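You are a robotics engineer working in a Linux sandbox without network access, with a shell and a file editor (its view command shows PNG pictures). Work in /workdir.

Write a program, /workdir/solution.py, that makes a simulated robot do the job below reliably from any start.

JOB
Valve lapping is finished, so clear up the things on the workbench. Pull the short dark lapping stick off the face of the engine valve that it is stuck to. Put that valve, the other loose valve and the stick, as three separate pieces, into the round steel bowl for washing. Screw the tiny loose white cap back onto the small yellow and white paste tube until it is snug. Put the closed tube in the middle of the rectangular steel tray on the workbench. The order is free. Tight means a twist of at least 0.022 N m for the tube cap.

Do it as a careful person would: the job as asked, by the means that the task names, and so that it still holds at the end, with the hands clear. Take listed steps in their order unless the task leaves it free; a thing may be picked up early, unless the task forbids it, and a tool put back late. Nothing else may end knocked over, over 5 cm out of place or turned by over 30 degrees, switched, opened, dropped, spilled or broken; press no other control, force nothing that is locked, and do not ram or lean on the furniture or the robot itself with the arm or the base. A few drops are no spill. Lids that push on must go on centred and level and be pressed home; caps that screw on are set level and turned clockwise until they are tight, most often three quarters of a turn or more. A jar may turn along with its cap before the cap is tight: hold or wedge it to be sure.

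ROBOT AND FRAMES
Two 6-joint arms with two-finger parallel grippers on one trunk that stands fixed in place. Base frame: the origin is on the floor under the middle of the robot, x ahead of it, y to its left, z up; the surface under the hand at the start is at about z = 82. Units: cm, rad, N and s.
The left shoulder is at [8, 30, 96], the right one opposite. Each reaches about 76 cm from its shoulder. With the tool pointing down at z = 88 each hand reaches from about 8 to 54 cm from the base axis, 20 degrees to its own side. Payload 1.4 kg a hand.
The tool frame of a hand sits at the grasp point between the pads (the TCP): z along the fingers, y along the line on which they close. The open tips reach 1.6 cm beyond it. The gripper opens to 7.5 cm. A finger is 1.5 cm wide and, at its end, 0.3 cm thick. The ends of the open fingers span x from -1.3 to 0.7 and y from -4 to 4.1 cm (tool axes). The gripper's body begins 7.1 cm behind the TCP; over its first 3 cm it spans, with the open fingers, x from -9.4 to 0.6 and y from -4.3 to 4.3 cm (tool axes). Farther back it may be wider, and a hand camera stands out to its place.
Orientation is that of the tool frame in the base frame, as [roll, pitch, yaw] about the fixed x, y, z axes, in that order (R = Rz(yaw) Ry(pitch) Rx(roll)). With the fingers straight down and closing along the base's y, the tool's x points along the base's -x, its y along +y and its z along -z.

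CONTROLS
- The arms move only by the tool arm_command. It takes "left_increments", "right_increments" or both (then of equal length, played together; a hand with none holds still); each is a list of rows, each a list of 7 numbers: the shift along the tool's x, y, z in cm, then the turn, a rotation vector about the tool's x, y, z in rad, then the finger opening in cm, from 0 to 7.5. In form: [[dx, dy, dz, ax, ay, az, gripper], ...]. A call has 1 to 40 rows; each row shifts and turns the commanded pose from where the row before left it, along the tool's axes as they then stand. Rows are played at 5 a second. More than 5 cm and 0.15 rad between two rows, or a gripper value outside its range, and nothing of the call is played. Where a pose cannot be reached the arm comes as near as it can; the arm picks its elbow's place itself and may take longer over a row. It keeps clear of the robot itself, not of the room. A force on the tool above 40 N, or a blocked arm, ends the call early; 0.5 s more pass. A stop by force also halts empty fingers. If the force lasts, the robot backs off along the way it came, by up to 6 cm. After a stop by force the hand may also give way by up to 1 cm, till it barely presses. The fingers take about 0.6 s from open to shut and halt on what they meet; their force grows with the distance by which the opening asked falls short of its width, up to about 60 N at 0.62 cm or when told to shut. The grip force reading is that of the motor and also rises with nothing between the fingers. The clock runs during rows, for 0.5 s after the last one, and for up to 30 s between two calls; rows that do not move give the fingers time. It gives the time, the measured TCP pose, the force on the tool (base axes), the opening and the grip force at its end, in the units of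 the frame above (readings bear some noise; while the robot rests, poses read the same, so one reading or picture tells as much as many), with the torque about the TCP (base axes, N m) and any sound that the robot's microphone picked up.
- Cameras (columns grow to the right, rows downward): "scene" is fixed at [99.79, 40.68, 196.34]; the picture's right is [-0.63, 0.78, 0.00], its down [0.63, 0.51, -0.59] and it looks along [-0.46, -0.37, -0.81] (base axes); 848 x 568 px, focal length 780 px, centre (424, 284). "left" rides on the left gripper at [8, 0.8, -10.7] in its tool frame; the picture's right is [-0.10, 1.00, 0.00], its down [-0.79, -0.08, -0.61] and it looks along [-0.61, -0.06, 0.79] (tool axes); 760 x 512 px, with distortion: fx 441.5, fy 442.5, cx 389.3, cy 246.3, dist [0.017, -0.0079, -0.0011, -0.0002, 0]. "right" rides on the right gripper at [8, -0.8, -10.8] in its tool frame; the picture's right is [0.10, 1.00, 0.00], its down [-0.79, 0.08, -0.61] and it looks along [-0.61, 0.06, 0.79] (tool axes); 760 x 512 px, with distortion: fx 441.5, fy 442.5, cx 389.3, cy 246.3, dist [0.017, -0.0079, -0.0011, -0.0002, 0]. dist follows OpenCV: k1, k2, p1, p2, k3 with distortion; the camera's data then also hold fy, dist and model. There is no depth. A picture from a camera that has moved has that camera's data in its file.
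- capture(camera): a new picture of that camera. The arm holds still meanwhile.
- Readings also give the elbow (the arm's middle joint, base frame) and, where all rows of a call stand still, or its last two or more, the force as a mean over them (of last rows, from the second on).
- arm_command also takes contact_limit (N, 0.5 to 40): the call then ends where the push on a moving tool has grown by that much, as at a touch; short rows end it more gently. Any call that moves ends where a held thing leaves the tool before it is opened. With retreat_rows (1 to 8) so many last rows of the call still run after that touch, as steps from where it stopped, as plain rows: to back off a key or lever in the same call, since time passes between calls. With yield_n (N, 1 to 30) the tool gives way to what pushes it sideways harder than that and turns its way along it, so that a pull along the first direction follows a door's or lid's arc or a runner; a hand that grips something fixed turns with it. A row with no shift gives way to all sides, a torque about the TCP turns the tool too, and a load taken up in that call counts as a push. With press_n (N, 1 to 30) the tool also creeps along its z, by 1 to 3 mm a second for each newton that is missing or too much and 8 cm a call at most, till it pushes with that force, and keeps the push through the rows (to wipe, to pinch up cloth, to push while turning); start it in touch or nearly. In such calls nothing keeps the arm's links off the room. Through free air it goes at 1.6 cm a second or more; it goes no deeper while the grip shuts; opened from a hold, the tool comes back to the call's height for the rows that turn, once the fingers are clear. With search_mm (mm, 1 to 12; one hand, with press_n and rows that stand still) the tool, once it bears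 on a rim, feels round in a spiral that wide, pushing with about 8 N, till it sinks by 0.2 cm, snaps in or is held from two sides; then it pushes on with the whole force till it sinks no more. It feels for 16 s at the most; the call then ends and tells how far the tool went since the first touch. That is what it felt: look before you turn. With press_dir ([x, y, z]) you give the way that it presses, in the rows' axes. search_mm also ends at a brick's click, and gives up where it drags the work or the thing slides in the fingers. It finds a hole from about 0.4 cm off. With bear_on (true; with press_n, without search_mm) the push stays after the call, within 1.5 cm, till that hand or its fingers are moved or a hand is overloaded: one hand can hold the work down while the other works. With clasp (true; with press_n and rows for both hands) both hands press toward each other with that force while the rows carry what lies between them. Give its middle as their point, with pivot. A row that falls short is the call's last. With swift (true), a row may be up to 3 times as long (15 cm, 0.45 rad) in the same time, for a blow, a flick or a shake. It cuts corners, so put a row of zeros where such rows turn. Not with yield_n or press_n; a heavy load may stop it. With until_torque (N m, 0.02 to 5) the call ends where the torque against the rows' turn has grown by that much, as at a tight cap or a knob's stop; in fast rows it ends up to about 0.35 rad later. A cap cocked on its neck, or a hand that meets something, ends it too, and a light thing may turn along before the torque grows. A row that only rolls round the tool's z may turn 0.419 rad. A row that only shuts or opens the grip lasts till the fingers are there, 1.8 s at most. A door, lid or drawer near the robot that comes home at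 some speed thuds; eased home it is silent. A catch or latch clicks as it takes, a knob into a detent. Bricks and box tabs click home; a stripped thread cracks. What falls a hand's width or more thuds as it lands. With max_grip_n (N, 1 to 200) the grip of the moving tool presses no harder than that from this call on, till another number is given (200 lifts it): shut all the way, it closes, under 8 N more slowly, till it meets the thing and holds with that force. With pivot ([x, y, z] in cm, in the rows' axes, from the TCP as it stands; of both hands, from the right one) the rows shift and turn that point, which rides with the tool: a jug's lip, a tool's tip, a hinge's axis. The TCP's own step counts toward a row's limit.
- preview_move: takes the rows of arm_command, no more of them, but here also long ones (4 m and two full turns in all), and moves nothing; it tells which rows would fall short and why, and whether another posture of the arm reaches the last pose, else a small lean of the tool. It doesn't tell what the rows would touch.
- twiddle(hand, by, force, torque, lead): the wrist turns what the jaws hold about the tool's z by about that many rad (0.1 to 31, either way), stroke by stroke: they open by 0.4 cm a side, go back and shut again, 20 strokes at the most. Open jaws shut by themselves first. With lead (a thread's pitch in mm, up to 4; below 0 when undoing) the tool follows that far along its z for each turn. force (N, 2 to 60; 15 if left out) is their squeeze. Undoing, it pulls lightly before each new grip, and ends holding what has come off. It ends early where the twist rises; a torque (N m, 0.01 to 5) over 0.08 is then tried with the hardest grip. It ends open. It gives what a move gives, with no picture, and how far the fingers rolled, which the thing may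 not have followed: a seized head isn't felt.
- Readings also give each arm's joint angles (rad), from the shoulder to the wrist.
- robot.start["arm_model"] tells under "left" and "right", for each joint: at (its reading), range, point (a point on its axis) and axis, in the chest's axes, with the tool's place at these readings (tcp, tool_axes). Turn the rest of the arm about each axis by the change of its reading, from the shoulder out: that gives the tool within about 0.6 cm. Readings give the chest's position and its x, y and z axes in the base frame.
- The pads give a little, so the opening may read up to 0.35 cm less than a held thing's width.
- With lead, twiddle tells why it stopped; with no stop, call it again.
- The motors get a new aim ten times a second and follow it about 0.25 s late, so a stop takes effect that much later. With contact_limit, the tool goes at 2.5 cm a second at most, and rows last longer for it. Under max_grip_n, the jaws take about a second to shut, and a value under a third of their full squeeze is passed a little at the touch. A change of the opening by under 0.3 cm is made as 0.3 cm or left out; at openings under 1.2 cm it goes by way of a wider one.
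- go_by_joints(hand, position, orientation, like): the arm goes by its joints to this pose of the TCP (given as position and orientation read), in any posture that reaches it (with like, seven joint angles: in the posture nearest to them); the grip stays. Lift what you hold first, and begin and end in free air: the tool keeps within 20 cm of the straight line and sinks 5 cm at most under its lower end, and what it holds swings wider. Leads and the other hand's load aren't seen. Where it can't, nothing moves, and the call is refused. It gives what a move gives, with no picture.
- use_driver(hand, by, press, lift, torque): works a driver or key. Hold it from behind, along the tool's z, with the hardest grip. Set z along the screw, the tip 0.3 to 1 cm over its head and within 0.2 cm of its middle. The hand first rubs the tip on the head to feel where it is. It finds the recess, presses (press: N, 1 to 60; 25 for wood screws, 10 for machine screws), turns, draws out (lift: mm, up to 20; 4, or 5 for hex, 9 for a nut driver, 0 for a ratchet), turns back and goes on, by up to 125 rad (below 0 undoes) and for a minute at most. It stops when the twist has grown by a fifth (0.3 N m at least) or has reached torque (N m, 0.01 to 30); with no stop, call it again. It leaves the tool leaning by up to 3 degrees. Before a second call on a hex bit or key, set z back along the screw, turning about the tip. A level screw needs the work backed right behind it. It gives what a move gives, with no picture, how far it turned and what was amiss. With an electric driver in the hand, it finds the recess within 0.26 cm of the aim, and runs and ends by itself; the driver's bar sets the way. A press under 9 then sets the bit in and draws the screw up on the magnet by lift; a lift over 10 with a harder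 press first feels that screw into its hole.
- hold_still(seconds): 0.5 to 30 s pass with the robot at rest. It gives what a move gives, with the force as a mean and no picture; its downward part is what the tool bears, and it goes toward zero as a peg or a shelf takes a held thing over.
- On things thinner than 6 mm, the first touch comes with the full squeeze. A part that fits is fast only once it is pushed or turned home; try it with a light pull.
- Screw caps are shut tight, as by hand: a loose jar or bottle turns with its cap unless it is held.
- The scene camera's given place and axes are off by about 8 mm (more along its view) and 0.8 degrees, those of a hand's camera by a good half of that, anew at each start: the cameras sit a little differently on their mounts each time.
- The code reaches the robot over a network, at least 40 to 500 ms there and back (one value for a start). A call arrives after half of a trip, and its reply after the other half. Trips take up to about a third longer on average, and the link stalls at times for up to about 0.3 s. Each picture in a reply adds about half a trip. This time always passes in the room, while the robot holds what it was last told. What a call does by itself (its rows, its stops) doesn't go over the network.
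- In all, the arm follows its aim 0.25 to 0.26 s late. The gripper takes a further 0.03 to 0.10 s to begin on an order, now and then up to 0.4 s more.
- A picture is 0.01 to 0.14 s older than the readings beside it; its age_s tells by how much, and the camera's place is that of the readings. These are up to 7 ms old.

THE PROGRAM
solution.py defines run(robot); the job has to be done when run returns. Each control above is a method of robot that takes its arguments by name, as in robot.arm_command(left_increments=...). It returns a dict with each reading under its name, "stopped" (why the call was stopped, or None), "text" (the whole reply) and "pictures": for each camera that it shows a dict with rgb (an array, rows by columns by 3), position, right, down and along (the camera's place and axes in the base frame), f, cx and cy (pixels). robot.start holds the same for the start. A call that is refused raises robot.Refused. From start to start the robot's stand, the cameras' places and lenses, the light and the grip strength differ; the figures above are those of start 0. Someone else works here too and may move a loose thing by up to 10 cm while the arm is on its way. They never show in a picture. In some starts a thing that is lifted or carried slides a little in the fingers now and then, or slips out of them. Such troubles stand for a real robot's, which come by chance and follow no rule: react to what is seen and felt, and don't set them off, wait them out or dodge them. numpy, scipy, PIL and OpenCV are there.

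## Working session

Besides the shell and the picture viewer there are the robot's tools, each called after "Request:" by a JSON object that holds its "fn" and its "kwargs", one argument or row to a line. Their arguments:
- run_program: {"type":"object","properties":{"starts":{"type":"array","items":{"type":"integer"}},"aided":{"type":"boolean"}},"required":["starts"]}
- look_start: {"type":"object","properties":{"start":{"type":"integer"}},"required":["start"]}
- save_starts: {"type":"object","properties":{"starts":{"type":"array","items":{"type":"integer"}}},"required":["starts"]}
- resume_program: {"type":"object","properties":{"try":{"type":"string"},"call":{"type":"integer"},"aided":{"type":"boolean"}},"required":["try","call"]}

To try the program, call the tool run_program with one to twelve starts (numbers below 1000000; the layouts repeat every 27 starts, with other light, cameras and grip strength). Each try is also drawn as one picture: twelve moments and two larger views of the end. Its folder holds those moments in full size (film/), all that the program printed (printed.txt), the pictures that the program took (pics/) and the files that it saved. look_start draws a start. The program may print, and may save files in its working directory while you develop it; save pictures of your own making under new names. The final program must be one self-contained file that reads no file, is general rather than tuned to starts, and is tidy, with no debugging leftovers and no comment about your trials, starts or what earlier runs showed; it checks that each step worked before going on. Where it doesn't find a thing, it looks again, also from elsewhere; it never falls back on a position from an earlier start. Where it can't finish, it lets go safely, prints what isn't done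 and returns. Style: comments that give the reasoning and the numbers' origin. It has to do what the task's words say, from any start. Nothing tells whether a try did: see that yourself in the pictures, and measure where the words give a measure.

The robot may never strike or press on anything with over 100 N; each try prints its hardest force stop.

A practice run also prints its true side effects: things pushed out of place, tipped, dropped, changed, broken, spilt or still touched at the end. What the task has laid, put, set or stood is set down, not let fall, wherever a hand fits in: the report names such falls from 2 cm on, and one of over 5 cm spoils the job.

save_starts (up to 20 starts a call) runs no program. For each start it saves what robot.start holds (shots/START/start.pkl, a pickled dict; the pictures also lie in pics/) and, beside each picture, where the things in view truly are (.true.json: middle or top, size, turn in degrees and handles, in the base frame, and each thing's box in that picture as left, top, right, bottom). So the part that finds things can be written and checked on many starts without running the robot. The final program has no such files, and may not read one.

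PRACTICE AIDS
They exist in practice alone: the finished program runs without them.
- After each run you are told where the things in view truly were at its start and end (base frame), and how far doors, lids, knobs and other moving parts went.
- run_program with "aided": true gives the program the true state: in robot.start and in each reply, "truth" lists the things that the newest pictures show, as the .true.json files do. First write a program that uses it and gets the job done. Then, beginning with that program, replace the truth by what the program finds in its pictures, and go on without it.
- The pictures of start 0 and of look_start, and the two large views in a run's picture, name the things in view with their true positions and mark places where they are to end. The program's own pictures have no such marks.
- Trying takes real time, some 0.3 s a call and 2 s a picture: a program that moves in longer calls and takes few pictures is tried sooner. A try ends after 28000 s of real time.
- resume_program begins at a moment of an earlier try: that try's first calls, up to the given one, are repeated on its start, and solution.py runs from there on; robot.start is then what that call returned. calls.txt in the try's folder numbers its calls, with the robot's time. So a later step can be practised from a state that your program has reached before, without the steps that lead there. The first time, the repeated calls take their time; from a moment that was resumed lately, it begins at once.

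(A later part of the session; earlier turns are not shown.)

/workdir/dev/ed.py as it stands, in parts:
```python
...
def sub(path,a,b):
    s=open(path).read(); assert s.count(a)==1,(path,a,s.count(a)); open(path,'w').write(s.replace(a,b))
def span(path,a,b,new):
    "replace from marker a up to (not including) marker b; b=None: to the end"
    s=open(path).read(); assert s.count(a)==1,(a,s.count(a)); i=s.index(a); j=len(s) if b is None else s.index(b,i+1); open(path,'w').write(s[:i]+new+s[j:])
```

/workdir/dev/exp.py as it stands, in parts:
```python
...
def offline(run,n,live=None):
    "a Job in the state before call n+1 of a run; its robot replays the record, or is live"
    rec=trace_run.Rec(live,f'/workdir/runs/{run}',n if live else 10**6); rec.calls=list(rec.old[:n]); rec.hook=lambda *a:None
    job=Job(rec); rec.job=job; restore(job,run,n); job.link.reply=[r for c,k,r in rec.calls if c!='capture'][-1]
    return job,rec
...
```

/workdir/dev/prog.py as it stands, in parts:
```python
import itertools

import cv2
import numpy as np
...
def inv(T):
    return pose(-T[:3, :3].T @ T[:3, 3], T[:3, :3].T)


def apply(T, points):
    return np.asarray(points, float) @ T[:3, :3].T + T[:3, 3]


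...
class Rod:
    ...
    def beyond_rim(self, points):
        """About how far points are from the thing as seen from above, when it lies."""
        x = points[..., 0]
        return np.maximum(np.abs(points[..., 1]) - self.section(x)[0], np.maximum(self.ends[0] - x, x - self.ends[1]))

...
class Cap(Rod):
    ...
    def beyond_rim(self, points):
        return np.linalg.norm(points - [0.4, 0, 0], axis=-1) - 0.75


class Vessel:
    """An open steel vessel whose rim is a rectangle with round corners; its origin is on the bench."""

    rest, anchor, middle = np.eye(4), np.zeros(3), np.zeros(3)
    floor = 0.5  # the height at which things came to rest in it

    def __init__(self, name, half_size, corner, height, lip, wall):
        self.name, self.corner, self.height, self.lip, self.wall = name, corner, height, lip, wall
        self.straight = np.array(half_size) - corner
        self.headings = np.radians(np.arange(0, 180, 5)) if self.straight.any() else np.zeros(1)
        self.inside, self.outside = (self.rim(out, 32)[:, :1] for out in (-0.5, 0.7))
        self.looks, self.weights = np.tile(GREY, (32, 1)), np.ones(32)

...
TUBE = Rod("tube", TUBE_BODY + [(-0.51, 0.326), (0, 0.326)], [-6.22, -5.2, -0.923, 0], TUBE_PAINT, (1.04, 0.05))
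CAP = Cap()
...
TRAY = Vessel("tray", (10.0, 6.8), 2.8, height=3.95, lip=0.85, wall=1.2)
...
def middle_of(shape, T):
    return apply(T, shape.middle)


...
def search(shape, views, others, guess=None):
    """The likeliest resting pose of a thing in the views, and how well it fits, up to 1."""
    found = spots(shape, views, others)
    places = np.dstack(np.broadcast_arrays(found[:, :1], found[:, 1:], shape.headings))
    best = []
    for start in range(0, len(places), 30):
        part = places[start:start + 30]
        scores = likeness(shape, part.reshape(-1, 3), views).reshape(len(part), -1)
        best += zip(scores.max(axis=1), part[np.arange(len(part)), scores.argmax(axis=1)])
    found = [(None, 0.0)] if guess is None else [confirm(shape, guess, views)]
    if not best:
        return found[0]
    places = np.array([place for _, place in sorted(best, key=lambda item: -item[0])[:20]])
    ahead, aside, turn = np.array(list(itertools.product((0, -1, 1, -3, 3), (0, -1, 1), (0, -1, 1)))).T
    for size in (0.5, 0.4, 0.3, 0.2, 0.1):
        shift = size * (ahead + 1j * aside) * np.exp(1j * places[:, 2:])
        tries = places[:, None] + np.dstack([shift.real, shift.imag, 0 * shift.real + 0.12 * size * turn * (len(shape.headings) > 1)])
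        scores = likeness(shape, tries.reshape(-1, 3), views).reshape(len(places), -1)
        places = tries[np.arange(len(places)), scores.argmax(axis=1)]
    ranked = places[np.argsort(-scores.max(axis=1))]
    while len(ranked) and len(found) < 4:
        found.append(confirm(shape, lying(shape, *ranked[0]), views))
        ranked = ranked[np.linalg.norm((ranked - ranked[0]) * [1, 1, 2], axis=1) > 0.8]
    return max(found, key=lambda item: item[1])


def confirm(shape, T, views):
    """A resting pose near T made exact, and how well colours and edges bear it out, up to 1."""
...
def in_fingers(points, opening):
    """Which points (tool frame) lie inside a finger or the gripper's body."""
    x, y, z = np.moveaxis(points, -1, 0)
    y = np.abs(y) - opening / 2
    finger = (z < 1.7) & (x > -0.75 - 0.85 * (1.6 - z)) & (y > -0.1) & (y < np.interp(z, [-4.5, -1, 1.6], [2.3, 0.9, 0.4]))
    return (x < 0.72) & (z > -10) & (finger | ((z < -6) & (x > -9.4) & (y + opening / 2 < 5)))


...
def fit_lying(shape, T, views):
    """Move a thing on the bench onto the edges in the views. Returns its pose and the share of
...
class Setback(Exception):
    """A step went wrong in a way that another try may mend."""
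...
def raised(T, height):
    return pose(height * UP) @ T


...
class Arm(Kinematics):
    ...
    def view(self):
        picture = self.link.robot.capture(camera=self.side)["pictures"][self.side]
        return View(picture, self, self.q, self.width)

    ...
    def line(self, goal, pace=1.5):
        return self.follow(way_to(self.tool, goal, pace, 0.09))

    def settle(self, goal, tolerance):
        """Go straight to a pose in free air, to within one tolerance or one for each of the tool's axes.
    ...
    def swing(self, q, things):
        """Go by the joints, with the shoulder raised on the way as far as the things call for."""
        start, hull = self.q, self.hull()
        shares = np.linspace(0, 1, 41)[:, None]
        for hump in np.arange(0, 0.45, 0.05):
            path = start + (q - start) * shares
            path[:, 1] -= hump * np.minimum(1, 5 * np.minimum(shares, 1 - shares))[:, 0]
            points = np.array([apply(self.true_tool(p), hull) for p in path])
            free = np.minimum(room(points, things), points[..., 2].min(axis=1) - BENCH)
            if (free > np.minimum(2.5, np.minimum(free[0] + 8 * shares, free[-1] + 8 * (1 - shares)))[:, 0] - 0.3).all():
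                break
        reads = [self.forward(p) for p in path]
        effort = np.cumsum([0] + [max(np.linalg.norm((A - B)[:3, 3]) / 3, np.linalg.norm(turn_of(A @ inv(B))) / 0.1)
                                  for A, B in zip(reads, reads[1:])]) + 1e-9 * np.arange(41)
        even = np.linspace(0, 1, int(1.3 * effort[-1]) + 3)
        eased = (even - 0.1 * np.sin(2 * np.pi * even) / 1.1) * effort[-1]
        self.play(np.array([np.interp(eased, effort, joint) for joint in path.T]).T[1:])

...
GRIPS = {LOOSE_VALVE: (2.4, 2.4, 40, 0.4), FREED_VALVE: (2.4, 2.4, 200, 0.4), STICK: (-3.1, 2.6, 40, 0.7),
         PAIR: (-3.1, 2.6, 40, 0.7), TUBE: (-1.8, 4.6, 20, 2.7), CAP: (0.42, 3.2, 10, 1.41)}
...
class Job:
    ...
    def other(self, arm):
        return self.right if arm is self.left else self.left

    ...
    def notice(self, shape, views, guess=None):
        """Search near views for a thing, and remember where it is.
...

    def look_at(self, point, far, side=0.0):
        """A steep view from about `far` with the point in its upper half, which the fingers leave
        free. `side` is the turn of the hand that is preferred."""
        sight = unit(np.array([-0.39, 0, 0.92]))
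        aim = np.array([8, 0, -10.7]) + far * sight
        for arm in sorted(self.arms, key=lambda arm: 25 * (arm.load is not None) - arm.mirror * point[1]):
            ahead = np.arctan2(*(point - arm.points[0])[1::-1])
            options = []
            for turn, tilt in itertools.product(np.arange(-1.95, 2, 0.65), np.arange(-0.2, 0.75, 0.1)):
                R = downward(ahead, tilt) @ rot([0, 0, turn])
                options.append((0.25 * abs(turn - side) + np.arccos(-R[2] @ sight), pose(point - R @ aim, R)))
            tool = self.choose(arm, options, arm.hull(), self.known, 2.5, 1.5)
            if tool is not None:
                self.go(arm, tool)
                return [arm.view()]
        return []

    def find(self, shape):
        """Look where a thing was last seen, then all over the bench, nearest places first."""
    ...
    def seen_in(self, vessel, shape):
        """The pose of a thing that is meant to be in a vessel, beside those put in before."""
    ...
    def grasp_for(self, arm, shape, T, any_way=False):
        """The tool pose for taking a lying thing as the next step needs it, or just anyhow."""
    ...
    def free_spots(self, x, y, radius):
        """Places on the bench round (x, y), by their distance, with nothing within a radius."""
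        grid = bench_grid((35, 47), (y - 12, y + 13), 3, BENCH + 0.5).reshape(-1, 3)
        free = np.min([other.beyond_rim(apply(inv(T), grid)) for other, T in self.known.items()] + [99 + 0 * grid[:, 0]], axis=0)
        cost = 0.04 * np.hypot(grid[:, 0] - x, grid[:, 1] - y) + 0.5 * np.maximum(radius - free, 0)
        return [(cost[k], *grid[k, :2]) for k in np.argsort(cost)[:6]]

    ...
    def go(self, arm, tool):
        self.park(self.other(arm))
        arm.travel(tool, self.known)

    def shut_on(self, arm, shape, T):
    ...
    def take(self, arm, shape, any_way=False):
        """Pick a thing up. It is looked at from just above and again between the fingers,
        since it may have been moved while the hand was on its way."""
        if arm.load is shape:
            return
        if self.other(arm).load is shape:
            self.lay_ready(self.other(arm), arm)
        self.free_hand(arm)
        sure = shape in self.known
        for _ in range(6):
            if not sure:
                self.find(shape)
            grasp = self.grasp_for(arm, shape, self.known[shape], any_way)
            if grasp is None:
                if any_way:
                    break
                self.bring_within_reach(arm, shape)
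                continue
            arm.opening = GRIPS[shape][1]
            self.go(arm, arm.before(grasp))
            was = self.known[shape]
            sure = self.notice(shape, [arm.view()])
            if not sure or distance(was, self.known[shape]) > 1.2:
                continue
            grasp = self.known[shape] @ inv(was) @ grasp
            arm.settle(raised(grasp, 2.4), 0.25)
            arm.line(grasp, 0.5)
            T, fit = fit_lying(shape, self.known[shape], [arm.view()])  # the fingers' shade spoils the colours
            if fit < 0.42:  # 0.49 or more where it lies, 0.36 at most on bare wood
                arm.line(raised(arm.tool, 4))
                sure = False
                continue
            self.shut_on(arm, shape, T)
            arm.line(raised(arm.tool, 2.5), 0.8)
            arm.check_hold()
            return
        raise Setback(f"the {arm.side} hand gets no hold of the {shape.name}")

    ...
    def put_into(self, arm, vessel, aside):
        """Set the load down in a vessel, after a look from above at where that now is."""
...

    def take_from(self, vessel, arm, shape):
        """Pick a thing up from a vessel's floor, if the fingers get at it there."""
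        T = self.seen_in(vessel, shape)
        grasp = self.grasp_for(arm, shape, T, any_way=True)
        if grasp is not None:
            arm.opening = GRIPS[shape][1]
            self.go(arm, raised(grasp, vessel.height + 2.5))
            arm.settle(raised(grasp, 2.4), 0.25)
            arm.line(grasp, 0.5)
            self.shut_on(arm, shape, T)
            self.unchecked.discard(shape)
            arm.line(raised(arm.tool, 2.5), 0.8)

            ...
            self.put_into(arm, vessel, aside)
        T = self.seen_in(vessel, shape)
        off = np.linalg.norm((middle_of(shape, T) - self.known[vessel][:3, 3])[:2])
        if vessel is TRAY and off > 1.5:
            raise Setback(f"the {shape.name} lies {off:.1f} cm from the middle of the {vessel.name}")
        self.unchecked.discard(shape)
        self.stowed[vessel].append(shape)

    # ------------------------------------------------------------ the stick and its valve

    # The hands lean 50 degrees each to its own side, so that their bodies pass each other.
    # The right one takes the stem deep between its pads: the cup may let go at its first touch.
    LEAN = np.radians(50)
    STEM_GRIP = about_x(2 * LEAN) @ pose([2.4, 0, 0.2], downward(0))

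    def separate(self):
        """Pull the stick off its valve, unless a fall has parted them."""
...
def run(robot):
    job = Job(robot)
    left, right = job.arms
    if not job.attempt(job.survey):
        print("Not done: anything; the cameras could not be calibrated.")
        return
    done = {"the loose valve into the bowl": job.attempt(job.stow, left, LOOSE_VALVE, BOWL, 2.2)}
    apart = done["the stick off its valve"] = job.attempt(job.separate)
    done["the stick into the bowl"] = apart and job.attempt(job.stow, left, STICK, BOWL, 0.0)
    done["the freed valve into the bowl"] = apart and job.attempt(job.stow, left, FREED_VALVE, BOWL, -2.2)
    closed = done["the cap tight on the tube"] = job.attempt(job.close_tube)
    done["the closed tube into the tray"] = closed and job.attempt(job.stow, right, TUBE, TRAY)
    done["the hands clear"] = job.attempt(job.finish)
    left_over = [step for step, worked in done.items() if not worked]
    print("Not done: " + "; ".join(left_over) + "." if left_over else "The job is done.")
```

```bash
cd /workdir; sed -n '/283   637s    INJECTED/,$p' runs/030_start101/log.txt | cut -c1-170 | head -50; sed -n '/113   303s    INJECTED/,+45p' runs/030_start102/log.txt | cut -c1-170
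```

```text
283   637s    INJECTED slip right tube [ 52.26 -21.26  91.26]
283   637s   SETBACK in put_into injected slip
283   637s recover 
283   637s stow right tube tray
283   637s take_from tray right tube
283   637s seen_in tray tube
283   637s look_at [ 54.42 -22.65  82.  ] 28 -2
285   640s    search tray [ 54.35 -23.07   1.55] 0.88 [0]
285   640s    on_floor tube [-0.89  3.88  1.09 -1.47] 0.54 [0]
285   640s    (negative test)
285   640s    on_floor tube [0.83 5.56 1.09 3.07] 0.29 [0]
289   669s    settle right [ 53.59 -20.48  86.66] miss [-0.07 -0.09 -0.01] [ 0.   0.3 -0.2] q [0.13 0.91 0.94 1.2  1.6  1.6 ] [2]
291   673s    fingers right w 2.33 [1]
291   673s    holds tube [-1.82  0.    0.45] [-1.   -0.01 -0.05] tip z 82.39
292   675s put_into right tray 0.00
294   677s    search tray [ 56.47 -24.02   1.55] 0.42 [0]
294   677s find tray
294   677s look_at [ 54.35 -23.07  82.  ] 30
296   683s    search tray [ 54.23 -22.65   1.55] 0.82 [0]
298   689s    search tray [ 54.99 -22.87   1.54] 0.83 [0]
298   689s set_down right T[ 55.61 -23.98  84.45] x[-0.5   0.87  0.  ] 6.45
299   692s    settle right [ 55.61 -23.98  85.45] miss [-0.13 -0.09  0.04] [ 0.1 -2.9 -0.1] q [0.07 1.07 0.69 1.25 1.61 1.12] [1]
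301   695s    fingers right w 3.50 [1]
303   697s seen_in tray tube
303   697s look_at [ 54.99 -22.87  82.  ] 28 -2
306   707s    search tray [ 54.36 -22.8    1.55] 0.88 [0]
306   707s    on_floor tube [-0.29  0.47  1.09 -1.05] 0.60 [0]
306   707s    (negative test)
306   707s    on_floor tube [ 2.49 -4.32  1.09  1.33] 0.32 [0]
306   707s finish 
306   707s recover 
113   303s    INJECTED slip left freed valve [60.57 14.4  94.74]
113   303s   SETBACK in put_into injected slip
113   303s recover 
113   303s stow left freed valve bowl -2.20
113   303s take_from bowl left freed valve
113   303s seen_in bowl freed valve
113   303s look_at [63.06 17.49 82.  ] 28 -2
115   309s    search bowl [63.07 17.62  0.  ] 0.87 [0]
115   309s    on_floor stick [ 1.33  1.84  1.23 -0.56] 0.52 [0]
115   309s    on_floor loose valve [ 0.29  1.17  1.14 -0.35] 0.45 [0]
115   309s    on_floor freed valve [ 0.96 -0.53  1.22 -0.21] 0.49 [0]
115   309s    (negative test)
115   309s    on_floor freed valve [ 1.3   2.36  1.22 -0.42] 0.18 [0]
117   327s    settle left [62.85 17.34 86.76] miss [-0.04 -0.09  0.19] [-0.5 -1.  -0.2] q [ 0.22  1.09  0.65  0.89  1.56 -0.05] [1]
119   331s    fingers left w 0.00 [1]
120   332s    fingers left w 2.39 [1]
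120   332s   SETBACK in take_from the left hand missed the freed valve
120   332s recover 
121   334s stow left freed valve bowl -2.20
121   334s take_from bowl left freed valve
121   334s seen_in bowl freed valve
121   334s look_at [63.07 17.62 82.  ] 28 -2
123   341s    search bowl [63.1  17.61  0.  ] 0.84 [0]
123   341s    on_floor stick [ 1.5   1.67  1.23 -0.42] 0.50 [0]
123   341s    on_floor loose valve [ 1.14 -0.36  1.14 -0.28] 0.51 [0]
123   341s    on_floor freed valve [ 1.3   2.36  1.22 -0.35] 0.34 [0]
123   341s look_at [63.1  17.61 82.  ] 28 2
126   359s    search bowl [63.17 17.48  0.  ] 0.91 [0]
126   359s    on_floor stick [ 1.16  1.33  1.23 -0.28] 0.39 [0]
126   359s    on_floor loose valve [ 1.14 -0.53  1.14 -0.28] 0.51 [0]
126   359s    on_floor freed valve [2.04 2.   1.22 2.79] 0.39 [0]
126   359s    (negative test)
126   359s    on_floor freed valve [2.55 2.33 1.22 2.65] 0.19 [0]
126   359s seen_in bowl freed valve
126   359s look_at [63.17 17.48 82.  ] 28 -2
129   380s    search bowl [63.15 17.59  0.  ] 0.84 [0]
129   380s    on_floor stick [ 1.33  1.67  1.23 -0.42] 0.54 [0]
129   380s    on_floor loose valve [ 0.97 -0.36  1.14 -0.28] 0.52 [0]
129   380s    on_floor freed valve [ 1.3   2.36  1.22 -0.35] 0.34 [0]
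129   380s look_at [63.15 17.59 82.  ] 28 2
132   399s    search bowl [63.15 17.49  0.  ] 0.89 [0]
132   399s    on_floor stick [ 1.16  1.33  1.23 -0.28] 0.39 [0]
132   399s    on_floor loose valve [ 1.14 -0.53  1.14 -0.28] 0.53 [0]
132   399s    on_floor freed valve [2.04 2.   1.22 2.79] 0.38 [0]
132   399s    (negative test)
132   399s    on_floor freed valve [2.21 2.5  1.22 2.65] 0.18 [0]
```

```bash
cd /workdir; cat dev/pics.py; python3 dev/pics.py runs/030_start105 164 169 2 1.0
```

```text
"python3 dev/pics.py RUN first last [cols scale]: montage of the pictures of calls first..last"
import sys,pickle; sys.path.insert(0,'/workdir/dev'); from mont import mont
st,c=pickle.load(open(sys.argv[1]+'/rec.pkl','rb')); a,b=int(sys.argv[2]),int(sys.argv[3])
P=[(i+1,k['camera'],r['pictures'][k['camera']]['rgb']) for i,(n,k,r) in enumerate(c) if n=='capture' and a<=i+1<=b]
mont([p[2] for p in P],'/workdir/dev/o.png',int(sys.argv[4]) if len(sys.argv)>4 else 3,float(sys.argv[5]) if len(sys.argv)>5 else .6,[f'{p[0]} {p[1]}' for p in P])
```

View /workdir/dev/o.png

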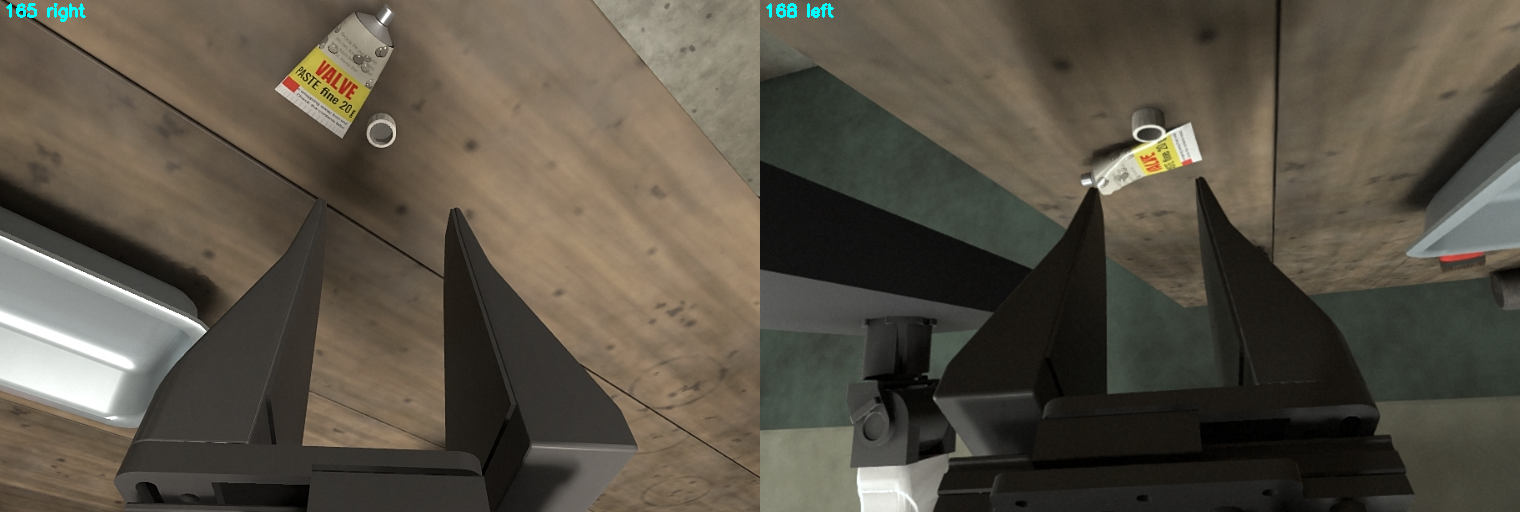

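```bash
cd /workdir; cp -r src dev/src_030; cat dev/ed.py; cat > /tmp/e1.py <<'EOF'
import sys; sys.path.insert(0,'/workdir/dev'); from ed import *
sub(D,'''    def look_at(self, point, far, side=0.0):''','''    def outlined(self, shape, views):
        """Whether a thing's edges show where it has just been seen; the hand's shade spoils its colours."""
        T, fit = fit_lying(shape, self.known[shape], views)
        seen = fit > 0.42  # 0.49 or more where it lies, 0.36 at most on bare wood
        if seen:
            self.known[shape] = T
        return seen

    def look_at(self, point, far, side=0.0):''')
sub(D,'''        for _ in range(6):
            if not sure:
                self.find(shape)
            grasp''','''        for count in range(6):
            if not sure:
                self.find(shape)
            grasp''')
sub(D,'''            was = self.known[shape]
            sure = self.notice(shape, [arm.view()])
''','''            was, views = self.known[shape], [arm.view()]
            sure = self.notice(shape, views) or (count > 0 and self.outlined(shape, views))
''')
sub(D,'''            T, fit = fit_lying(shape, self.known[shape], [arm.view()])  # the fingers' shade spoils the colours
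            if fit < 0.42:  # 0.49 or more where it lies, 0.36 at most on bare wood
                arm.line(raised(arm.tool, 4))
                sure = False
                continue
            self.shut_on(arm, shape, T)
''','''            sure = self.outlined(shape, [arm.view()])
            if not sure:
                arm.line(raised(arm.tool, 4))
                continue
            self.shut_on(arm, shape, self.known[shape])
''')
span(D,'    def take_from(self, vessel, arm, shape):','    # ------------------------------------------------------------ the stick and its valve','''    def take_from(self, vessel, arm, shape, T):
        """Pick a thing up from a vessel's floor, if the fingers get at it there."""
        grasp = self.grasp_for(arm, shape, T, any_way=True)
        if grasp is not None:
            arm.opening = GRIPS[shape][1]
            self.go(arm, raised(grasp, vessel.height + 2.5))
            arm.settle(raised(grasp, 2.4), 0.25)
            arm.line(grasp, 0.5)
            self.shut_on(arm, shape, T)
            self.unchecked.discard(shape)

    def stow(self, arm, shape, vessel, aside=0.0):
        """Put a thing into a vessel, unless it has slipped into it, and see that it lies well there."""
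        if shape not in self.unchecked:
            self.take(arm, shape, any_way=shape is TUBE)
            self.put_into(arm, vessel, aside)
        T = self.seen_in(vessel, shape)
        off = np.linalg.norm((middle_of(shape, T) - self.known[vessel][:3, 3])[:2])
        if vessel is TRAY and off > 1.5:  # about half the tube's width
            self.take_from(vessel, arm, shape, T)
            raise Setback(f"the {shape.name} came to lie {off:.1f} cm from the middle of the {vessel.name}")
        self.unchecked.discard(shape)
        self.stowed[vessel].append(shape)

''')
sub(B,'''    return max(found, key=lambda item: item[1])


def confirm''','''    return max(found, key=lambda item: item[1] * apart_from(others, shape, item[0]))


def confirm''')
EOF
sed -n 1,30p dev/trace_run.py
```

```text
A,B,C,D=['/workdir/src/%s.py'%n for n in('a_core','b_things','c_motion','d_job')]
def sub(path,a,b):
    s=open(path).read(); assert s.count(a)==1,(path,a,s.count(a)); open(path,'w').write(s.replace(a,b))
def span(path,a,b,new):
    "replace from marker a up to (not including) marker b; b=None: to the end"
    s=open(path).read(); assert s.count(a)==1,(a,s.count(a)); i=s.index(a); j=len(s) if b is None else s.index(b,i+1); open(path,'w').write(s[:i]+new+s[j:])
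"dev wrapper: records replies, logs steps to log.txt; replay=(run folder, n calls) replays those first"
import pickle,time,functools,traceback,numpy as np,cv2,os,sys
np.set_printoptions(precision=2,suppress=True,linewidth=200)
class Rec:
    def __init__(s,robot,old=None,n=0):
        s.robot=robot; s.Refused=robot.Refused if robot else RuntimeError; s.calls=[]; s.n=n; s.now=0
        s.start,s.old=pickle.load(open(old+'/rec.pkl','rb')) if old else (robot.start,[])
    job=None
    def keep(s):
        j=s.job; nm=lambda x:None if x is None else x.name
        s.__dict__.setdefault('states',{})[len(s.calls)]=j and dict(flags=(j.apart,j.capped,j.link.sounds,{k.name:[x.name for x in v] for k,v in j.stowed.items()},[x.name for x in j.unchecked]),known={k.name:T for k,T in j.known.items()},arms=[{k:(nm(v) if k=='load' else np.copy(v) if isinstance(v,np.ndarray) else v) for k,v in vars(a).items() if k!='link'} for a in j.arms])
    def __getattr__(s,n):
        def g(**k):
            i=len(s.calls); s.keep()
            if i<s.n:
                if i>=len(s.old): raise SystemExit('end of record')
                if s.old[i][0]!=n or set(s.old[i][1])!=set(k): raise SystemExit(f'replay differs at call {i+1}: {n} {list(k)} vs {s.old[i][0]} {list(s.old[i][1])}')
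                r=s.old[i][2]
            else: r=getattr(s.robot,n)(**k)
            s.calls.append((n,k,r)); s.now=r.get('time',s.now); s.hook(n,k,r); return r
        return g
def short(a):
    if hasattr(a,'side'): return a.side
    if hasattr(a,'name'): return a.name
    if isinstance(a,np.ndarray) and a.shape==(4,4): return 'T%s x%s'%(a[:3,3],a[:3,0])
    if isinstance(a,np.ndarray): return str(a) if a.size<8 else '..'
    if isinstance(a,(float,np.floating)): return '%.2f'%a
    if isinstance(a,(tuple,list)): return '('+', '.join(short(b) for b in a)+')' if len(a)<4 else '..'
    if isinstance(a,(int,bool,str,np.bool_,type(None))): return str(a)
    return '.'
```

```bash
cd /workdir; python3 - <<'EOF'
s=open('/tmp/e1.py').read()
i=s.index("span(D,'    def take_from")
s=s[:i]+r"""
sub(D,'''        \"\"\"Put a thing into a vessel and see that it lies there. One that has slipped in
        or lies amiss is set down anew.\"\"\"
        if shape in self.unchecked:
            self.take_from(vessel, arm, shape)
        else:
            self.take(arm, shape, any_way=shape is TUBE)
''','''        \"\"\"Put a thing into a vessel and see that it lies there. A piece that has slipped into the
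        bowl stays in it; a tube that has slipped into the tray or lies amiss is set down anew.\"\"\"
        if shape not in self.unchecked:
            self.take(arm, shape, any_way=shape is TUBE)
        elif vessel is TRAY:
            self.take_from(vessel, arm, shape)
''')
"""
exec(s)
EOF
grep -n "tilts, leans" src/d_job.py; cat dev/build.py; sed -n 30,90p dev/trace_run.py
```

```text
191:            tilts, leans = [0], [0]
193:            tilts, leans = (-0.65, -0.35, 0, 0.35, 0.65) if shape is CAP else (-0.2, 0, 0.18, 0.35, 0.5), (0, -0.15, 0.15)
195:        for (cost, yaw), tilt, lean in itertools.product(yaws, tilts, leans):
213:        tilts, leans = np.arange(-0.7 if shape is CAP else -0.2, 0.71, 0.1), np.arange(-0.45, 0.5, 0.15)
215:        for (own, yaw), tilt, lean in itertools.product(yaws, tilts, leans):
"python3 dev/build.py [final]  -> solution.py (dev wrapper or the self-contained file)"
import sys,glob,os,time,shutil
os.chdir('/workdir')
text=''.join(''.join(l for l in open(f) if 'BUILD: drop' not in l) for f in sorted(glob.glob('src/[a-z]_*.py')))
if 'final' in sys.argv: open('solution.py','w').write(text)
else:
    open('solution.py','w').write(text+"\n\nimport sys; sys.path.insert(0,'/workdir/dev'); import trace_run\nrun=trace_run.wrap(globals(),%s)\n"%(sys.argv[1] if len(sys.argv)>1 else 'None'))
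open('dev/prog.py','w').write(text)
    return '.'
def instrument(G,rec,out):
    def log(*a): print('%3d %5.0fs'%(len(rec.calls),rec.now),*a,file=out,flush=True)
    def hook(n,k,r):
        if r.get('stopped'): log('   STOP',r['stopped'])
        for a,b in r.items():
            if 'reach' in a or a=='heard': log('   !',a,b)
    rec.hook=hook; G['LOG']=log
    def traced(f,name,before,args=True):
        @functools.wraps(f)
        def g(*a,**k):
            txt=' '.join(x for x in (short(b) for b in a) if x not in('.','..')) if args else ''
            if before: log(name,txt)
            n=len(rec.calls); t=time.process_time()
            try: r=f(*a,**k)
            except G['Setback'] as e:
                if not getattr(e,'told',0): log('  SETBACK in',name,e); e.told=1
                raise
            if not before: log('  ',name,txt,'->',short(r),'(%d calls %.1fs)'%(len(rec.calls)-n,time.process_time()-t))
            return r
        return g
    J,A=G['Job'],G['Arm']; init=J.__init__
    def init2(j,robot): init(j,robot); rec.job=j
    J.__init__=init2
    for n,f in list(vars(J).items()):
        if callable(f) and not n.startswith('_') and n not in('other','besides','choose','notice','free_spots','still_holds','over_nozzle','go','park','grasp_for','put_for','vessel_pose','measure','move_cap','shut_on','attempt','note_release','free_hand','stem_grip','leave_cap','measure_loads','cap_depth'): setattr(J,n,traced(f,n,True))
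    for n in('calibrate_mount','calibrate_arms'): G[n]=traced(G[n],n,False,False)
    def after(o,n,fmt):
        f=getattr(o,n) if not isinstance(o,dict) else o[n]
        def g(*a,**k):
            c=len(rec.calls); r=f(*a,**k); log('  ',n,fmt(r,*a,**k),'[%d]'%(len(rec.calls)-c)); return r
        o.__setitem__(n,g) if isinstance(o,dict) else setattr(o,n,g)
    inv,turn_of=G['inv'],G['turn_of']
    after(G,'search',lambda r,sh,*a,**k:'%s %s %.2f'%(sh.name,None if r[0] is None else np.r_[G['place_of'](sh,r[0])[:2],r[0][2,0],G['heading_of'](r[0])] if sh.name=='cap' else G['place_of'](sh,r[0]),r[1]))
    after(A,'settle',lambda r,arm,goal,*a,**k:'%s %s miss %s %s q %s'%(arm.side,goal[:3,3],(arm.tool-goal)[:3,3],np.degrees(turn_of(arm.tool@inv(goal))).round(1),arm.q))
    so=J.shut_on
    def so2(job,arm,sh,T): so(job,arm,sh,T); log('   holds',sh.name,arm.grip[:3,3],arm.grip[:3,0],'tip z %.2f'%G['apply'](arm.tool,G['hand_hull'](arm.width))[:,2].min())
    J.shut_on=so2
    after(A,'fingers',lambda r,arm,*a,**k:'%s w %.2f'%(arm.side,arm.width))
    def tq(job):
        r=job.link.reply; T=job.left.tool; return 'F %s Tz %.3f'%(np.array(r['left_wrist_force'])@T[:3,:3],np.array(r['left_ft_torque'])@T[:3,2])
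    after(J,'move_cap',lambda r,job,a,b:'%.0f>%.0f h %.2f at %s %s'%(np.degrees(a[0]),np.degrees(b[0]),b[1],(inv(job.right.tool@job.right.grip)@job.left.tool@(job.left.grip if job.left.load else job.CAP_GRIP))[:3,3],tq(job)))
    after(G,'on_floor',lambda r,sh,ve,at,v:'%s %s %.2f'%(sh.name,np.r_[G['middle_of'](sh,r[0])-at[:3,3],G['heading_of'](r[0])],r[1]))
    si=J.seen_in; of=G['on_floor']; last=[]
    def of2(*a): last[:]=a; return of(*a)
    G['on_floor']=of2
    def si2(job,ve,sh):
        r=si(job,ve,sh)
        if last: log('   (negative test)'); of(G['FREED_VALVE'] if ve.name=='bowl' else sh,*last[1:])
        return r
    J.seen_in=si2
    def ms(r,job,things,*a,**k):
        o=[]
        for (sh,_,_,arm),T,f in zip(things,*r):
            g=inv(arm.tool)@T; o.append('%s in %s %s x%s fit %.2f'%(sh.name,arm.side,g[:3,3],g[:3,0].round(3),f))
        if len(things)==2:
            k=int(things[0][0].name=='cap'); D=inv(r[0][k])@r[0][1-k]; o.append('cap on tube %s tilt %.1f'%(D[:3,3].round(3),np.degrees(np.arccos(min(1,D[0,0])))))
        return ' | '.join(o)+' e %s'%job.right.offset
    after(J,'measure',ms)
def wrap(G,replay):
    inner=G['run']
```

```bash
cd /workdir; sed -n 140,390p src/a_core.py; awk 'length>120 {print FILENAME": "FNR": "length}' src/*.py
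```

```text
def on_finger(corners, opening, sign):
    return (np.asarray(corners) + [0, opening / 2, 0]) * [1, sign, 1]


def sample(image, uv):
    """The image's values at the pixels uv (any shape; remap wants rows under 32768 long)."""
    count = uv[..., 0].size
    rows = np.zeros((count // 1024 + 1, 1024, 2), np.float32)
    rows.reshape(-1, 2)[:count] = uv.reshape(-1, 2)
    values = cv2.remap(image, rows, None, cv2.INTER_LINEAR, borderMode=cv2.BORDER_REPLICATE)
    return values.reshape(-1, *image.shape[2:])[:count].reshape(uv.shape[:-1] + image.shape[2:])


def in_parts(function, rows, count):
    """function(rows), worked out a few rows at a time to spare memory."""
    return np.concatenate([function(rows[start:start + count]) for start in range(0, len(rows), count)])


def blur(image, sigma):
    return cv2.GaussianBlur(image, (0, 0), sigma)


class View:
    """A hand picture with the pose that it was taken from."""

    def __init__(self, picture, arm, q, opening):
        self.arm, self.opening = arm, opening
        self.read = read_camera(picture) @ inv(arm.given_mount)
        exact = arm.inverse(self.read, q)  # the picture's pose is newer than the last readings
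        self.q = q if exact is None else exact
        self.focal = np.array([picture["f"], picture.get("fy", picture["f"])])
        self.centre = np.array([picture["cx"], picture["cy"]])
        self.dist = np.array(picture.get("dist", np.zeros(5)), float)
        self.size = np.array(picture["rgb"].shape[1::-1])
        # Logarithms turn exposure, colour cast and shade into offsets. Red over blue tells
        # wood from all that is grey; green over blue tells the tube's yellow.
        log = np.log(blur(picture["rgb"].astype(np.float32), 0.8) + 10)
        warmth, green = (blur(log[..., k] - log[..., 2], 0.8) for k in (0, 1))
        self.layers = np.dstack([warmth, log.mean(axis=2), green, np.zeros_like(green)])
        self.edges = edge_map(self.layers[..., :2] * np.float32([2, 1]))
        self.locate()

    def locate(self):
        """Take over the arm's present calibration. The last layer marks what the hand leaves free."""
        self.tool = self.arm.true_tool(self.q, self.read)
        self.camera = self.tool @ self.arm.mount
        self.layers[2:-2, 2:-2, 3] = self.unblocked()[2:-2, 2:-2]

    def project(self, points, camera=None):
        X = apply(inv(self.camera if camera is None else camera), points)
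        x, y = np.moveaxis(X[..., :2] / np.maximum(X[..., 2:], 0.1), -1, 0)
        k1, k2, p1, p2, _ = self.dist
        r2 = np.minimum(x * x + y * y, 3.0)
        radial = 1 + k1 * r2 + k2 * r2 * r2
        return np.stack([x * radial + 2 * p1 * x * y + p2 * (r2 + 2 * x * x),
                         y * radial + 2 * p2 * x * y + p1 * (r2 + 2 * y * y)],
                        axis=-1) * self.focal + self.centre

    def within(self, uv, border=2):
        return ((uv > border) & (uv < self.size - 1 - border)).all(axis=-1)

    def sharpness(self, points):
        """How much this view's word on the points is worth: more from near and from above."""
        way = self.camera[:3, 3] - points
        return np.maximum(way[..., 2], 0) ** 2 / (way ** 2).sum(axis=-1) ** 2 * 400

    def unblocked(self):
        """1 where the picture shows something other than its own hand."""
        free = np.ones(self.size[::-1], np.uint8)
        root = [[0.6, 2.3, -6.3], [0.6, 0, -6.3]]
        faces = [np.r_[FINGER_FRONT, root], np.r_[FINGER_FRONT[:1], FINGER_BACK, root[1:]],
                 [root[1], FINGER_BACK[1], [-8, 0, -6.3]]]
        shapes = [on_finger(face, self.opening, sign) for face in faces for sign in (1, -1)]
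        shapes.append([[0.7, -5, -6.1], [0.7, 5, -6.1], [0.7, 5, -11], [0.7, -5, -11]])
        for shape in shapes:
            cv2.fillPoly(free, [self.project(shape, self.arm.mount).round().astype(np.int32)], 0)
        return cv2.erode(free, np.ones((5, 5), np.uint8))


def edge_map(layers):
    """Each pixel's gradient as a tensor (xx, xy, yy), with strong edges toned down."""
    gx, gy = (cv2.Sobel(layers, -1, *order) / 8 for order in ((1, 0), (0, 1)))
    products = np.dstack([(gx * gx).sum(2), (gx * gy).sum(2), (gy * gy).sum(2)])
    return products / (np.sqrt(products[..., :1] + products[..., 2:]) + 0.01)


def edge_strength(edges, uv, n):
    """How strong an edge runs through the pixels uv, across the normals n."""
    t = sample(edges, uv)
    return np.maximum(t[..., 0] * n[..., 0] ** 2 + 2 * t[..., 1] * n[..., 0] * n[..., 1]
                      + t[..., 2] * n[..., 1] ** 2, 0)


def segment(a, b, count):
    """Outline points along a line, each paired with a point a little further on."""
    t = (np.arange(count)[:, None, None] + np.array([[0.5], [0.6]])) / count
    return np.asarray(a) + np.subtract(b, a) * t


def with_normals(uv):
    """Pixels of an outline's points and the normals there, from its projected point pairs."""
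    along = unit(uv[..., 1, :] - uv[..., 0, :] + 1e-9)
    return uv[..., 0, :], along[..., ::-1] * [-1, 1]


def snap_outline(outline, edge_maps, x, spread, reaches):
    """Move the unknowns x until an outline lies on the pictures' edges.

    outline(x) gives the projected point pairs for each edge map; x is expected within
    `spread` of zero. Returns x and, for each map, which points found their edge."""
    for reach in reaches:
        offsets, marks = np.arange(-reach, reach + 0.1, 0.5), []
        for edges, pairs in zip(edge_maps, outline(x)):
            uv, n = with_normals(pairs)
            profile = edge_strength(edges, uv[:, None] + n[:, None] * offsets[:, None], n[:, None])
            k = np.clip((profile * np.exp(-0.3 * (offsets / reach) ** 2)).argmax(axis=1), 1, len(offsets) - 2)
            a, b, c = (profile[np.arange(len(k)), k + i] for i in (-1, 0, 1))
            shift = offsets[k] + 0.5 * np.clip((a - c) / (2 * np.minimum(a - 2 * b + c, -1e-9)), -1, 1)
            marks.append((uv + n * shift[:, None], n, np.clip(b / 0.04, 0, 1)))

        def misses(x):
            return [((pairs[:, 0] - uv) * n).sum(axis=1) for pairs, (uv, n, _) in zip(outline(x), marks)]

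        def cost(x):  # a point that is far off is on some other edge, and counts little
            soft = [np.arctan(m * 3 / reach) * reach / 3 * mark[2] for m, mark in zip(misses(x), marks)]
            return np.concatenate(soft + [0.7 * x / spread])

        x = least_squares(cost, x, x_scale=spread, max_nfev=12).x
    return x, [(np.abs(m) < 1) & (mark[2] > 0.3) for m, mark in zip(misses(x), marks)]


# ---------------------------------------------------------------- calibration

def calibrate_mount(arm, views):
    """Find the camera's true place on the hand from the outline of the open fingers.

    The fingers stand still in the views while the room behind them changes, so their
    edges are the ones that survive averaging. Returns the share of the outline that fits."""
    edges, view = sum(view.edges for view in views) / len(views), views[0]
    front, back = FINGER_FRONT, FINGER_BACK
    lines = [(front[0], front[1], 4), (front[2], front[3], 12), (front[4], front[5], 12),
             (back[0], back[1], 14), (front[0], back[0], 5)]
    points = np.vstack([on_finger(segment(*line), view.opening, sign) for sign in (1, -1) for line in lines]
                       + [on_finger(segment(*FINGER_PLATE, 10), view.opening, arm.mirror)])
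    # The camera may sit a centimetre off: try all shifts first, then fit shift and turn.
    lateral, axial = np.arange(-1.4, 1.41, 0.08), np.arange(-1.8, 1.81, 0.2)
    shifts = np.array(list(itertools.product(lateral, lateral, axial)))
    soft, normals = blur(edges, 2), with_normals(view.project(points, arm.given_mount))[1]

    def strength(shifts):
        uv = view.project(points[:, 0] - (shifts @ arm.given_mount[:3, :3].T)[:, None], arm.given_mount)
        return np.sqrt(edge_strength(soft, uv, normals)).mean(axis=1)

    x = np.r_[shifts[in_parts(strength, shifts, 500).argmax()], 0, 0, 0]
    x, fits = snap_outline(lambda x: [view.project(points, arm.given_mount @ step(x))], [edges],
                           x, np.repeat([1.0, 0.008], 3), (6, 4, 2, 2))
    arm.mount = arm.given_mount @ step(x)
    return fits[0].mean()


def bench_grid(x_range, y_range, pitch, z=BENCH):
    x, y = np.meshgrid(np.arange(*x_range, pitch), np.arange(*y_range, pitch), indexing="ij")
    return np.dstack([x, y, np.full_like(x, z)])


def wood_marks(view):
    """Knots and stains of the bench top in a view: their rays (camera frame) and descriptors."""
    pitch, corner = 0.11, np.array([20, -45])
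    grid = bench_grid((corner[0], 72), (corner[1], 45), pitch)
    uv = in_parts(lambda rows: view.project(rows).astype(np.float32), grid, 50)
    near = in_parts(lambda rows: np.linalg.norm(rows - view.camera[:3, 3], axis=2) < 48, grid, 50)
    seen = view.within(uv) & near & (sample(view.unblocked(), uv) > 0)
    warmth = sample(blur(view.layers[..., 0], 2), uv)
    wood = (seen & (warmth > np.percentile(warmth[seen], 70) - 0.2)).astype(np.uint8)
    wood = cv2.erode(cv2.morphologyEx(wood, cv2.MORPH_CLOSE, np.ones((5, 5))), np.ones((5, 5))) * seen
    wood, light = wood.astype(np.float32), sample(view.layers[..., 1], uv)
    grain = (light - blur(light * wood, 9) / (blur(wood, 9) + 1e-4)) * wood
    grain = (128 + 127 * np.tanh(blur(grain, 0.7) / 0.12)).astype(np.uint8)
    sift = cv2.SIFT_create(1200, contrastThreshold=0.02, edgeThreshold=8)
    found = sift.detect(grain, cv2.erode(wood, np.ones((7, 7))).astype(np.uint8))
    upright = {k.pt: cv2.KeyPoint(*k.pt, k.size, 0, k.response, k.octave) for k in found}
    found, descriptors = sift.compute(grain, list(upright.values()))
    places = np.array([[*(corner + pitch * (np.array(k.pt[::-1]) - 0.25)), BENCH] for k in found])
    return apply(inv(view.camera), places.reshape(-1, 3)), descriptors


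def hit_bench(cameras, rays):
    """Where rays (camera frame) meet the bench top: x, y and the distance from the camera."""
    directions = np.einsum("...ij,...j->...i", cameras[..., :3, :3], unit(rays))
    reach = (BENCH - cameras[..., 2:3, 3]) / directions[..., 2:]
    return np.concatenate([cameras[..., :2, 3] + directions[..., :2] * reach, reach], axis=-1)


def calibrate_arms(arms, views):
    """Fit both arms' errors so that marks seen in two views meet on the bench top.

    Returns how many pairs of marks agree to a pixel."""
    marks = [wood_marks(view) for view in views]
    places = [hit_bench(view.camera, rays)[:, :2] for view, (rays, _) in zip(views, marks)]
    pairs = []
    for i, j in itertools.combinations(range(len(views)), 2):
        if min(len(places[i]), len(places[j])) < 10:
            continue
        near = np.linalg.norm(places[i][:, None] - places[j], axis=2) < 9  # 2 x 6 degrees at 40 cm
        ranked = cv2.BFMatcher().knnMatch(marks[i][1], marks[j][1], 2, mask=near.astype(np.uint8))
        match = np.array([(m[0].queryIdx, m[0].trainIdx) for m in ranked
                          if len(m) == 2 and m[0].distance < 0.75 * m[1].distance])
        if len(match) < 10:
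            continue
        _, agree = cv2.estimateAffine2D(places[i][match[:, 0]], places[j][match[:, 1]],
                                        ransacReprojThreshold=0.4)
        if agree is not None and agree.sum() >= 8:
            pairs += [(i, j, marks[i][0][a], marks[j][0][b]) for a, b in match[agree.ravel() > 0][:60]]
    if len(pairs) < 50:
        return 0
    first, second, rays1, rays2 = map(np.array, zip(*pairs))
    # Unknowns: 18 errors an arm, and for each view the joints' play of about 0.8 mm and 0.15 degrees.
    spread = np.r_[np.tile(Kinematics.SPREAD, 2), np.tile(np.repeat([0.08, 0.0026], 3), len(views))]
    own = [np.r_[18 * arms.index(view.arm) + np.arange(18), 36 + 6 * i + np.arange(6)]
           for i, view in enumerate(views)]

    def camera(view, x):
        before, after = view.arm.correction(view.q, x[:18])
        return before @ view.read @ step(x[18:]) @ after

    def apart(one, two):  # as an angle, in half pixels: a gap in cm would reward a shrunken room
        return (one - two)[..., :2] / (0.0012 * np.hypot(one[..., 2:], two[..., 2:]))

    x = np.r_[arms[0].errors, arms[1].errors, np.zeros(6 * len(views))]
    for tolerance in (30, 15, 8, 4, 2, 1.5, 1.5):  # Gauss-Newton, ever less patient with outliers
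        nudges = np.r_[np.zeros((1, 24)), 1e-5 * np.eye(24)]
        cameras = np.array([[camera(view, x[k] + n) for n in nudges] for view, k in zip(views, own)])
        one, two = hit_bench(cameras[first], rays1[:, None]), hit_bench(cameras[second], rays2[:, None])
        gap, jacobian = apart(one[:, 0], two[:, 0]), np.zeros((len(pairs), 2, len(x)))
        for index, nudged in ((first, apart(one[:, 1:], two[:, :1])), (second, apart(one[:, :1], two[:, 1:]))):
            jacobian[np.arange(len(pairs))[:, None], :, np.array(own)[index]] += (nudged - gap[:, None]) / 1e-5
        weight = np.repeat(1 / (1 + (gap ** 2).sum(axis=1) / tolerance ** 2), 2)
        A = jacobian.reshape(-1, len(x))
        x = x - np.linalg.solve(A.T @ (A * weight[:, None]) + np.diag(spread ** -2.0),
                                A.T @ (gap.ravel() * weight) + x / spread ** 2)
    arms[0].errors, arms[1].errors = x[:18], x[18:36]
    for view in views:
        view.locate()
    return int((np.linalg.norm(gap, axis=1) < 2).sum())
src/b_things.py: 247: 134
src/b_things.py: 289: 123
src/c_motion.py: 200: 121
src/d_job.py: 193: 122
src/d_job.py: 229: 129
```

```bash
cd /workdir; python3 dev/build.py >/dev/null; cat > dev/t56.py <<'EOF'
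import sys; sys.path.insert(0,'/workdir/dev'); from exp import *
for n in (167,173,179,185):
    job,rec=offline('030_start105',n); v=job.left.view()
    T,fit=fit_lying(CAP,job.known[CAP],[v]); print(n,middle_of(CAP,job.known[CAP]),middle_of(CAP,T),round(fit,2))
EOF
python3 dev/t56.py
```

```text
167 [39.23 -7.01 82.42] [39.27 -7.27 82.42] 0.67
173 [39.22 -7.01 82.42] [39.28 -7.25 82.42] 0.64
179 [39.27 -6.98 82.42] [39.28 -7.24 82.42] 0.74
185 [39.21 -7.   82.42] [39.28 -7.26 82.42] 0.69
```

```bash
cd /workdir; cat > /tmp/e2.py <<'EOF'
import sys; sys.path.insert(0,'/workdir/dev'); from ed import *
sub(A,'''import itertools

import cv2''','''"""Clear the workbench after valve lapping.

The fingers and hand cameras lie several degrees from where they are read, and the cap has to
meet its nozzle within 2 mm and 3 degrees. So both arms are first calibrated on the grain of the
bench top; from then on all poses are true ones. Things are found by fitting their shapes to the
hand pictures, and are looked at again just before they are touched.

The left hand alone reaches the bowl and the right hand alone the tray. Both together pull the
stick off its valve and screw the cap on. Each step checks its result and raises a Setback if it
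fails; it is then tried anew from the state that is seen and felt.

Units are cm, rad and N. Poses are 4 x 4 matrices in the base frame.
"""
import itertools

import cv2''')
sub(B,'''        shift = size * (ahead + 1j * aside) * np.exp(1j * places[:, 2:])
        tries = places[:, None] + np.dstack([shift.real, shift.imag, 0 * shift.real + 0.12 * size * turn * (len(shape.headings) > 1)])
''','''        shift = size * (ahead + 1j * aside) * np.exp(1j * places[:, 2:])
        swivel = 0.12 * size * turn * (len(shape.headings) > 1)
        tries = places[:, None] + np.dstack(np.broadcast_arrays(shift.real, shift.imag, swivel))
''')
sub(B,'''    finger = (z < 1.7) & (x > -0.75 - 0.85 * (1.6 - z)) & (y > -0.1) & (y < np.interp(z, [-4.5, -1, 1.6], [2.3, 0.9, 0.4]))
''','''    thickness = np.interp(z, [-4.5, -1, 1.6], [2.3, 0.9, 0.4])
    finger = (z < 1.7) & (x > -0.75 - 0.85 * (1.6 - z)) & (y > -0.1) & (y < thickness)
''')
sub(B,"floor = 0.5  # the height at which things came to rest in it","floor = 0.5  # its height over the bench, the same in both vessels")
sub(C,'''            if (free > np.minimum(2.5, np.minimum(free[0] + 8 * shares, free[-1] + 8 * (1 - shares)))[:, 0] - 0.3).all():
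                break
''','''            ramps = np.minimum(free[0] + 8 * shares, free[-1] + 8 * (1 - shares))[:, 0]  # the ends may be close
            if (free > np.minimum(2.5, ramps) - 0.3).all():
                break
''')
sub(D,'''            tilts, leans = (-0.65, -0.35, 0, 0.35, 0.65) if shape is CAP else (-0.2, 0, 0.18, 0.35, 0.5), (0, -0.15, 0.15)
''','''            tilts = (-0.65, -0.35, 0, 0.35, 0.65) if shape is CAP else (-0.2, 0, 0.18, 0.35, 0.5)
            leans = (0, -0.15, 0.15)
''')
sub(D,'''        free = np.min([other.beyond_rim(apply(inv(T), grid)) for other, T in self.known.items()] + [99 + 0 * grid[:, 0]], axis=0)
''','''        gaps = [other.beyond_rim(apply(inv(T), grid)) for other, T in self.known.items()]
        free = np.min(gaps + [np.full(len(grid), radius)], axis=0)
''')
sub(D,'"the closed tube into the tray"','"the closed tube in the middle of the tray"')
EOF
python3 /tmp/e2.py; awk 'length>120 {print FILENAME": "FNR": "length}' src/*.py; python3 dev/build.py; python3 -m pyflakes dev/prog.py 2>&1 | head; mv dev/faults.txt dev/faults_030.txt; echo '{}' > dev/faults.txt; sed -n 90,110p dev/trace_run.py
```

```text
python3.13: No module named pyflakes
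    inner=G['run']
    def run(robot):
        rec=Rec(robot,*(replay or ())); out=open('log.txt','w'); instrument(G,rec,out); import faults; faults.install(G)
        try: inner(rec)
        except Exception: print(traceback.format_exc().splitlines()[-1]); print(traceback.format_exc(),file=out)
        finally: pickle.dump((rec.start,rec.calls),open('rec.pkl','wb')); rec.keep(); pickle.dump(rec.states,open('states.pkl','wb')); out.close()
    return run
if __name__=='__main__':
    import prog
    rec=Rec(None,sys.argv[1],10**6); instrument(vars(prog),rec,sys.stdout)
    try: prog.run(rec)
    finally: rec.keep(); os.path.exists(sys.argv[1]+'/states.pkl') or pickle.dump(rec.states,open(sys.argv[1]+'/states.pkl','wb'))
```

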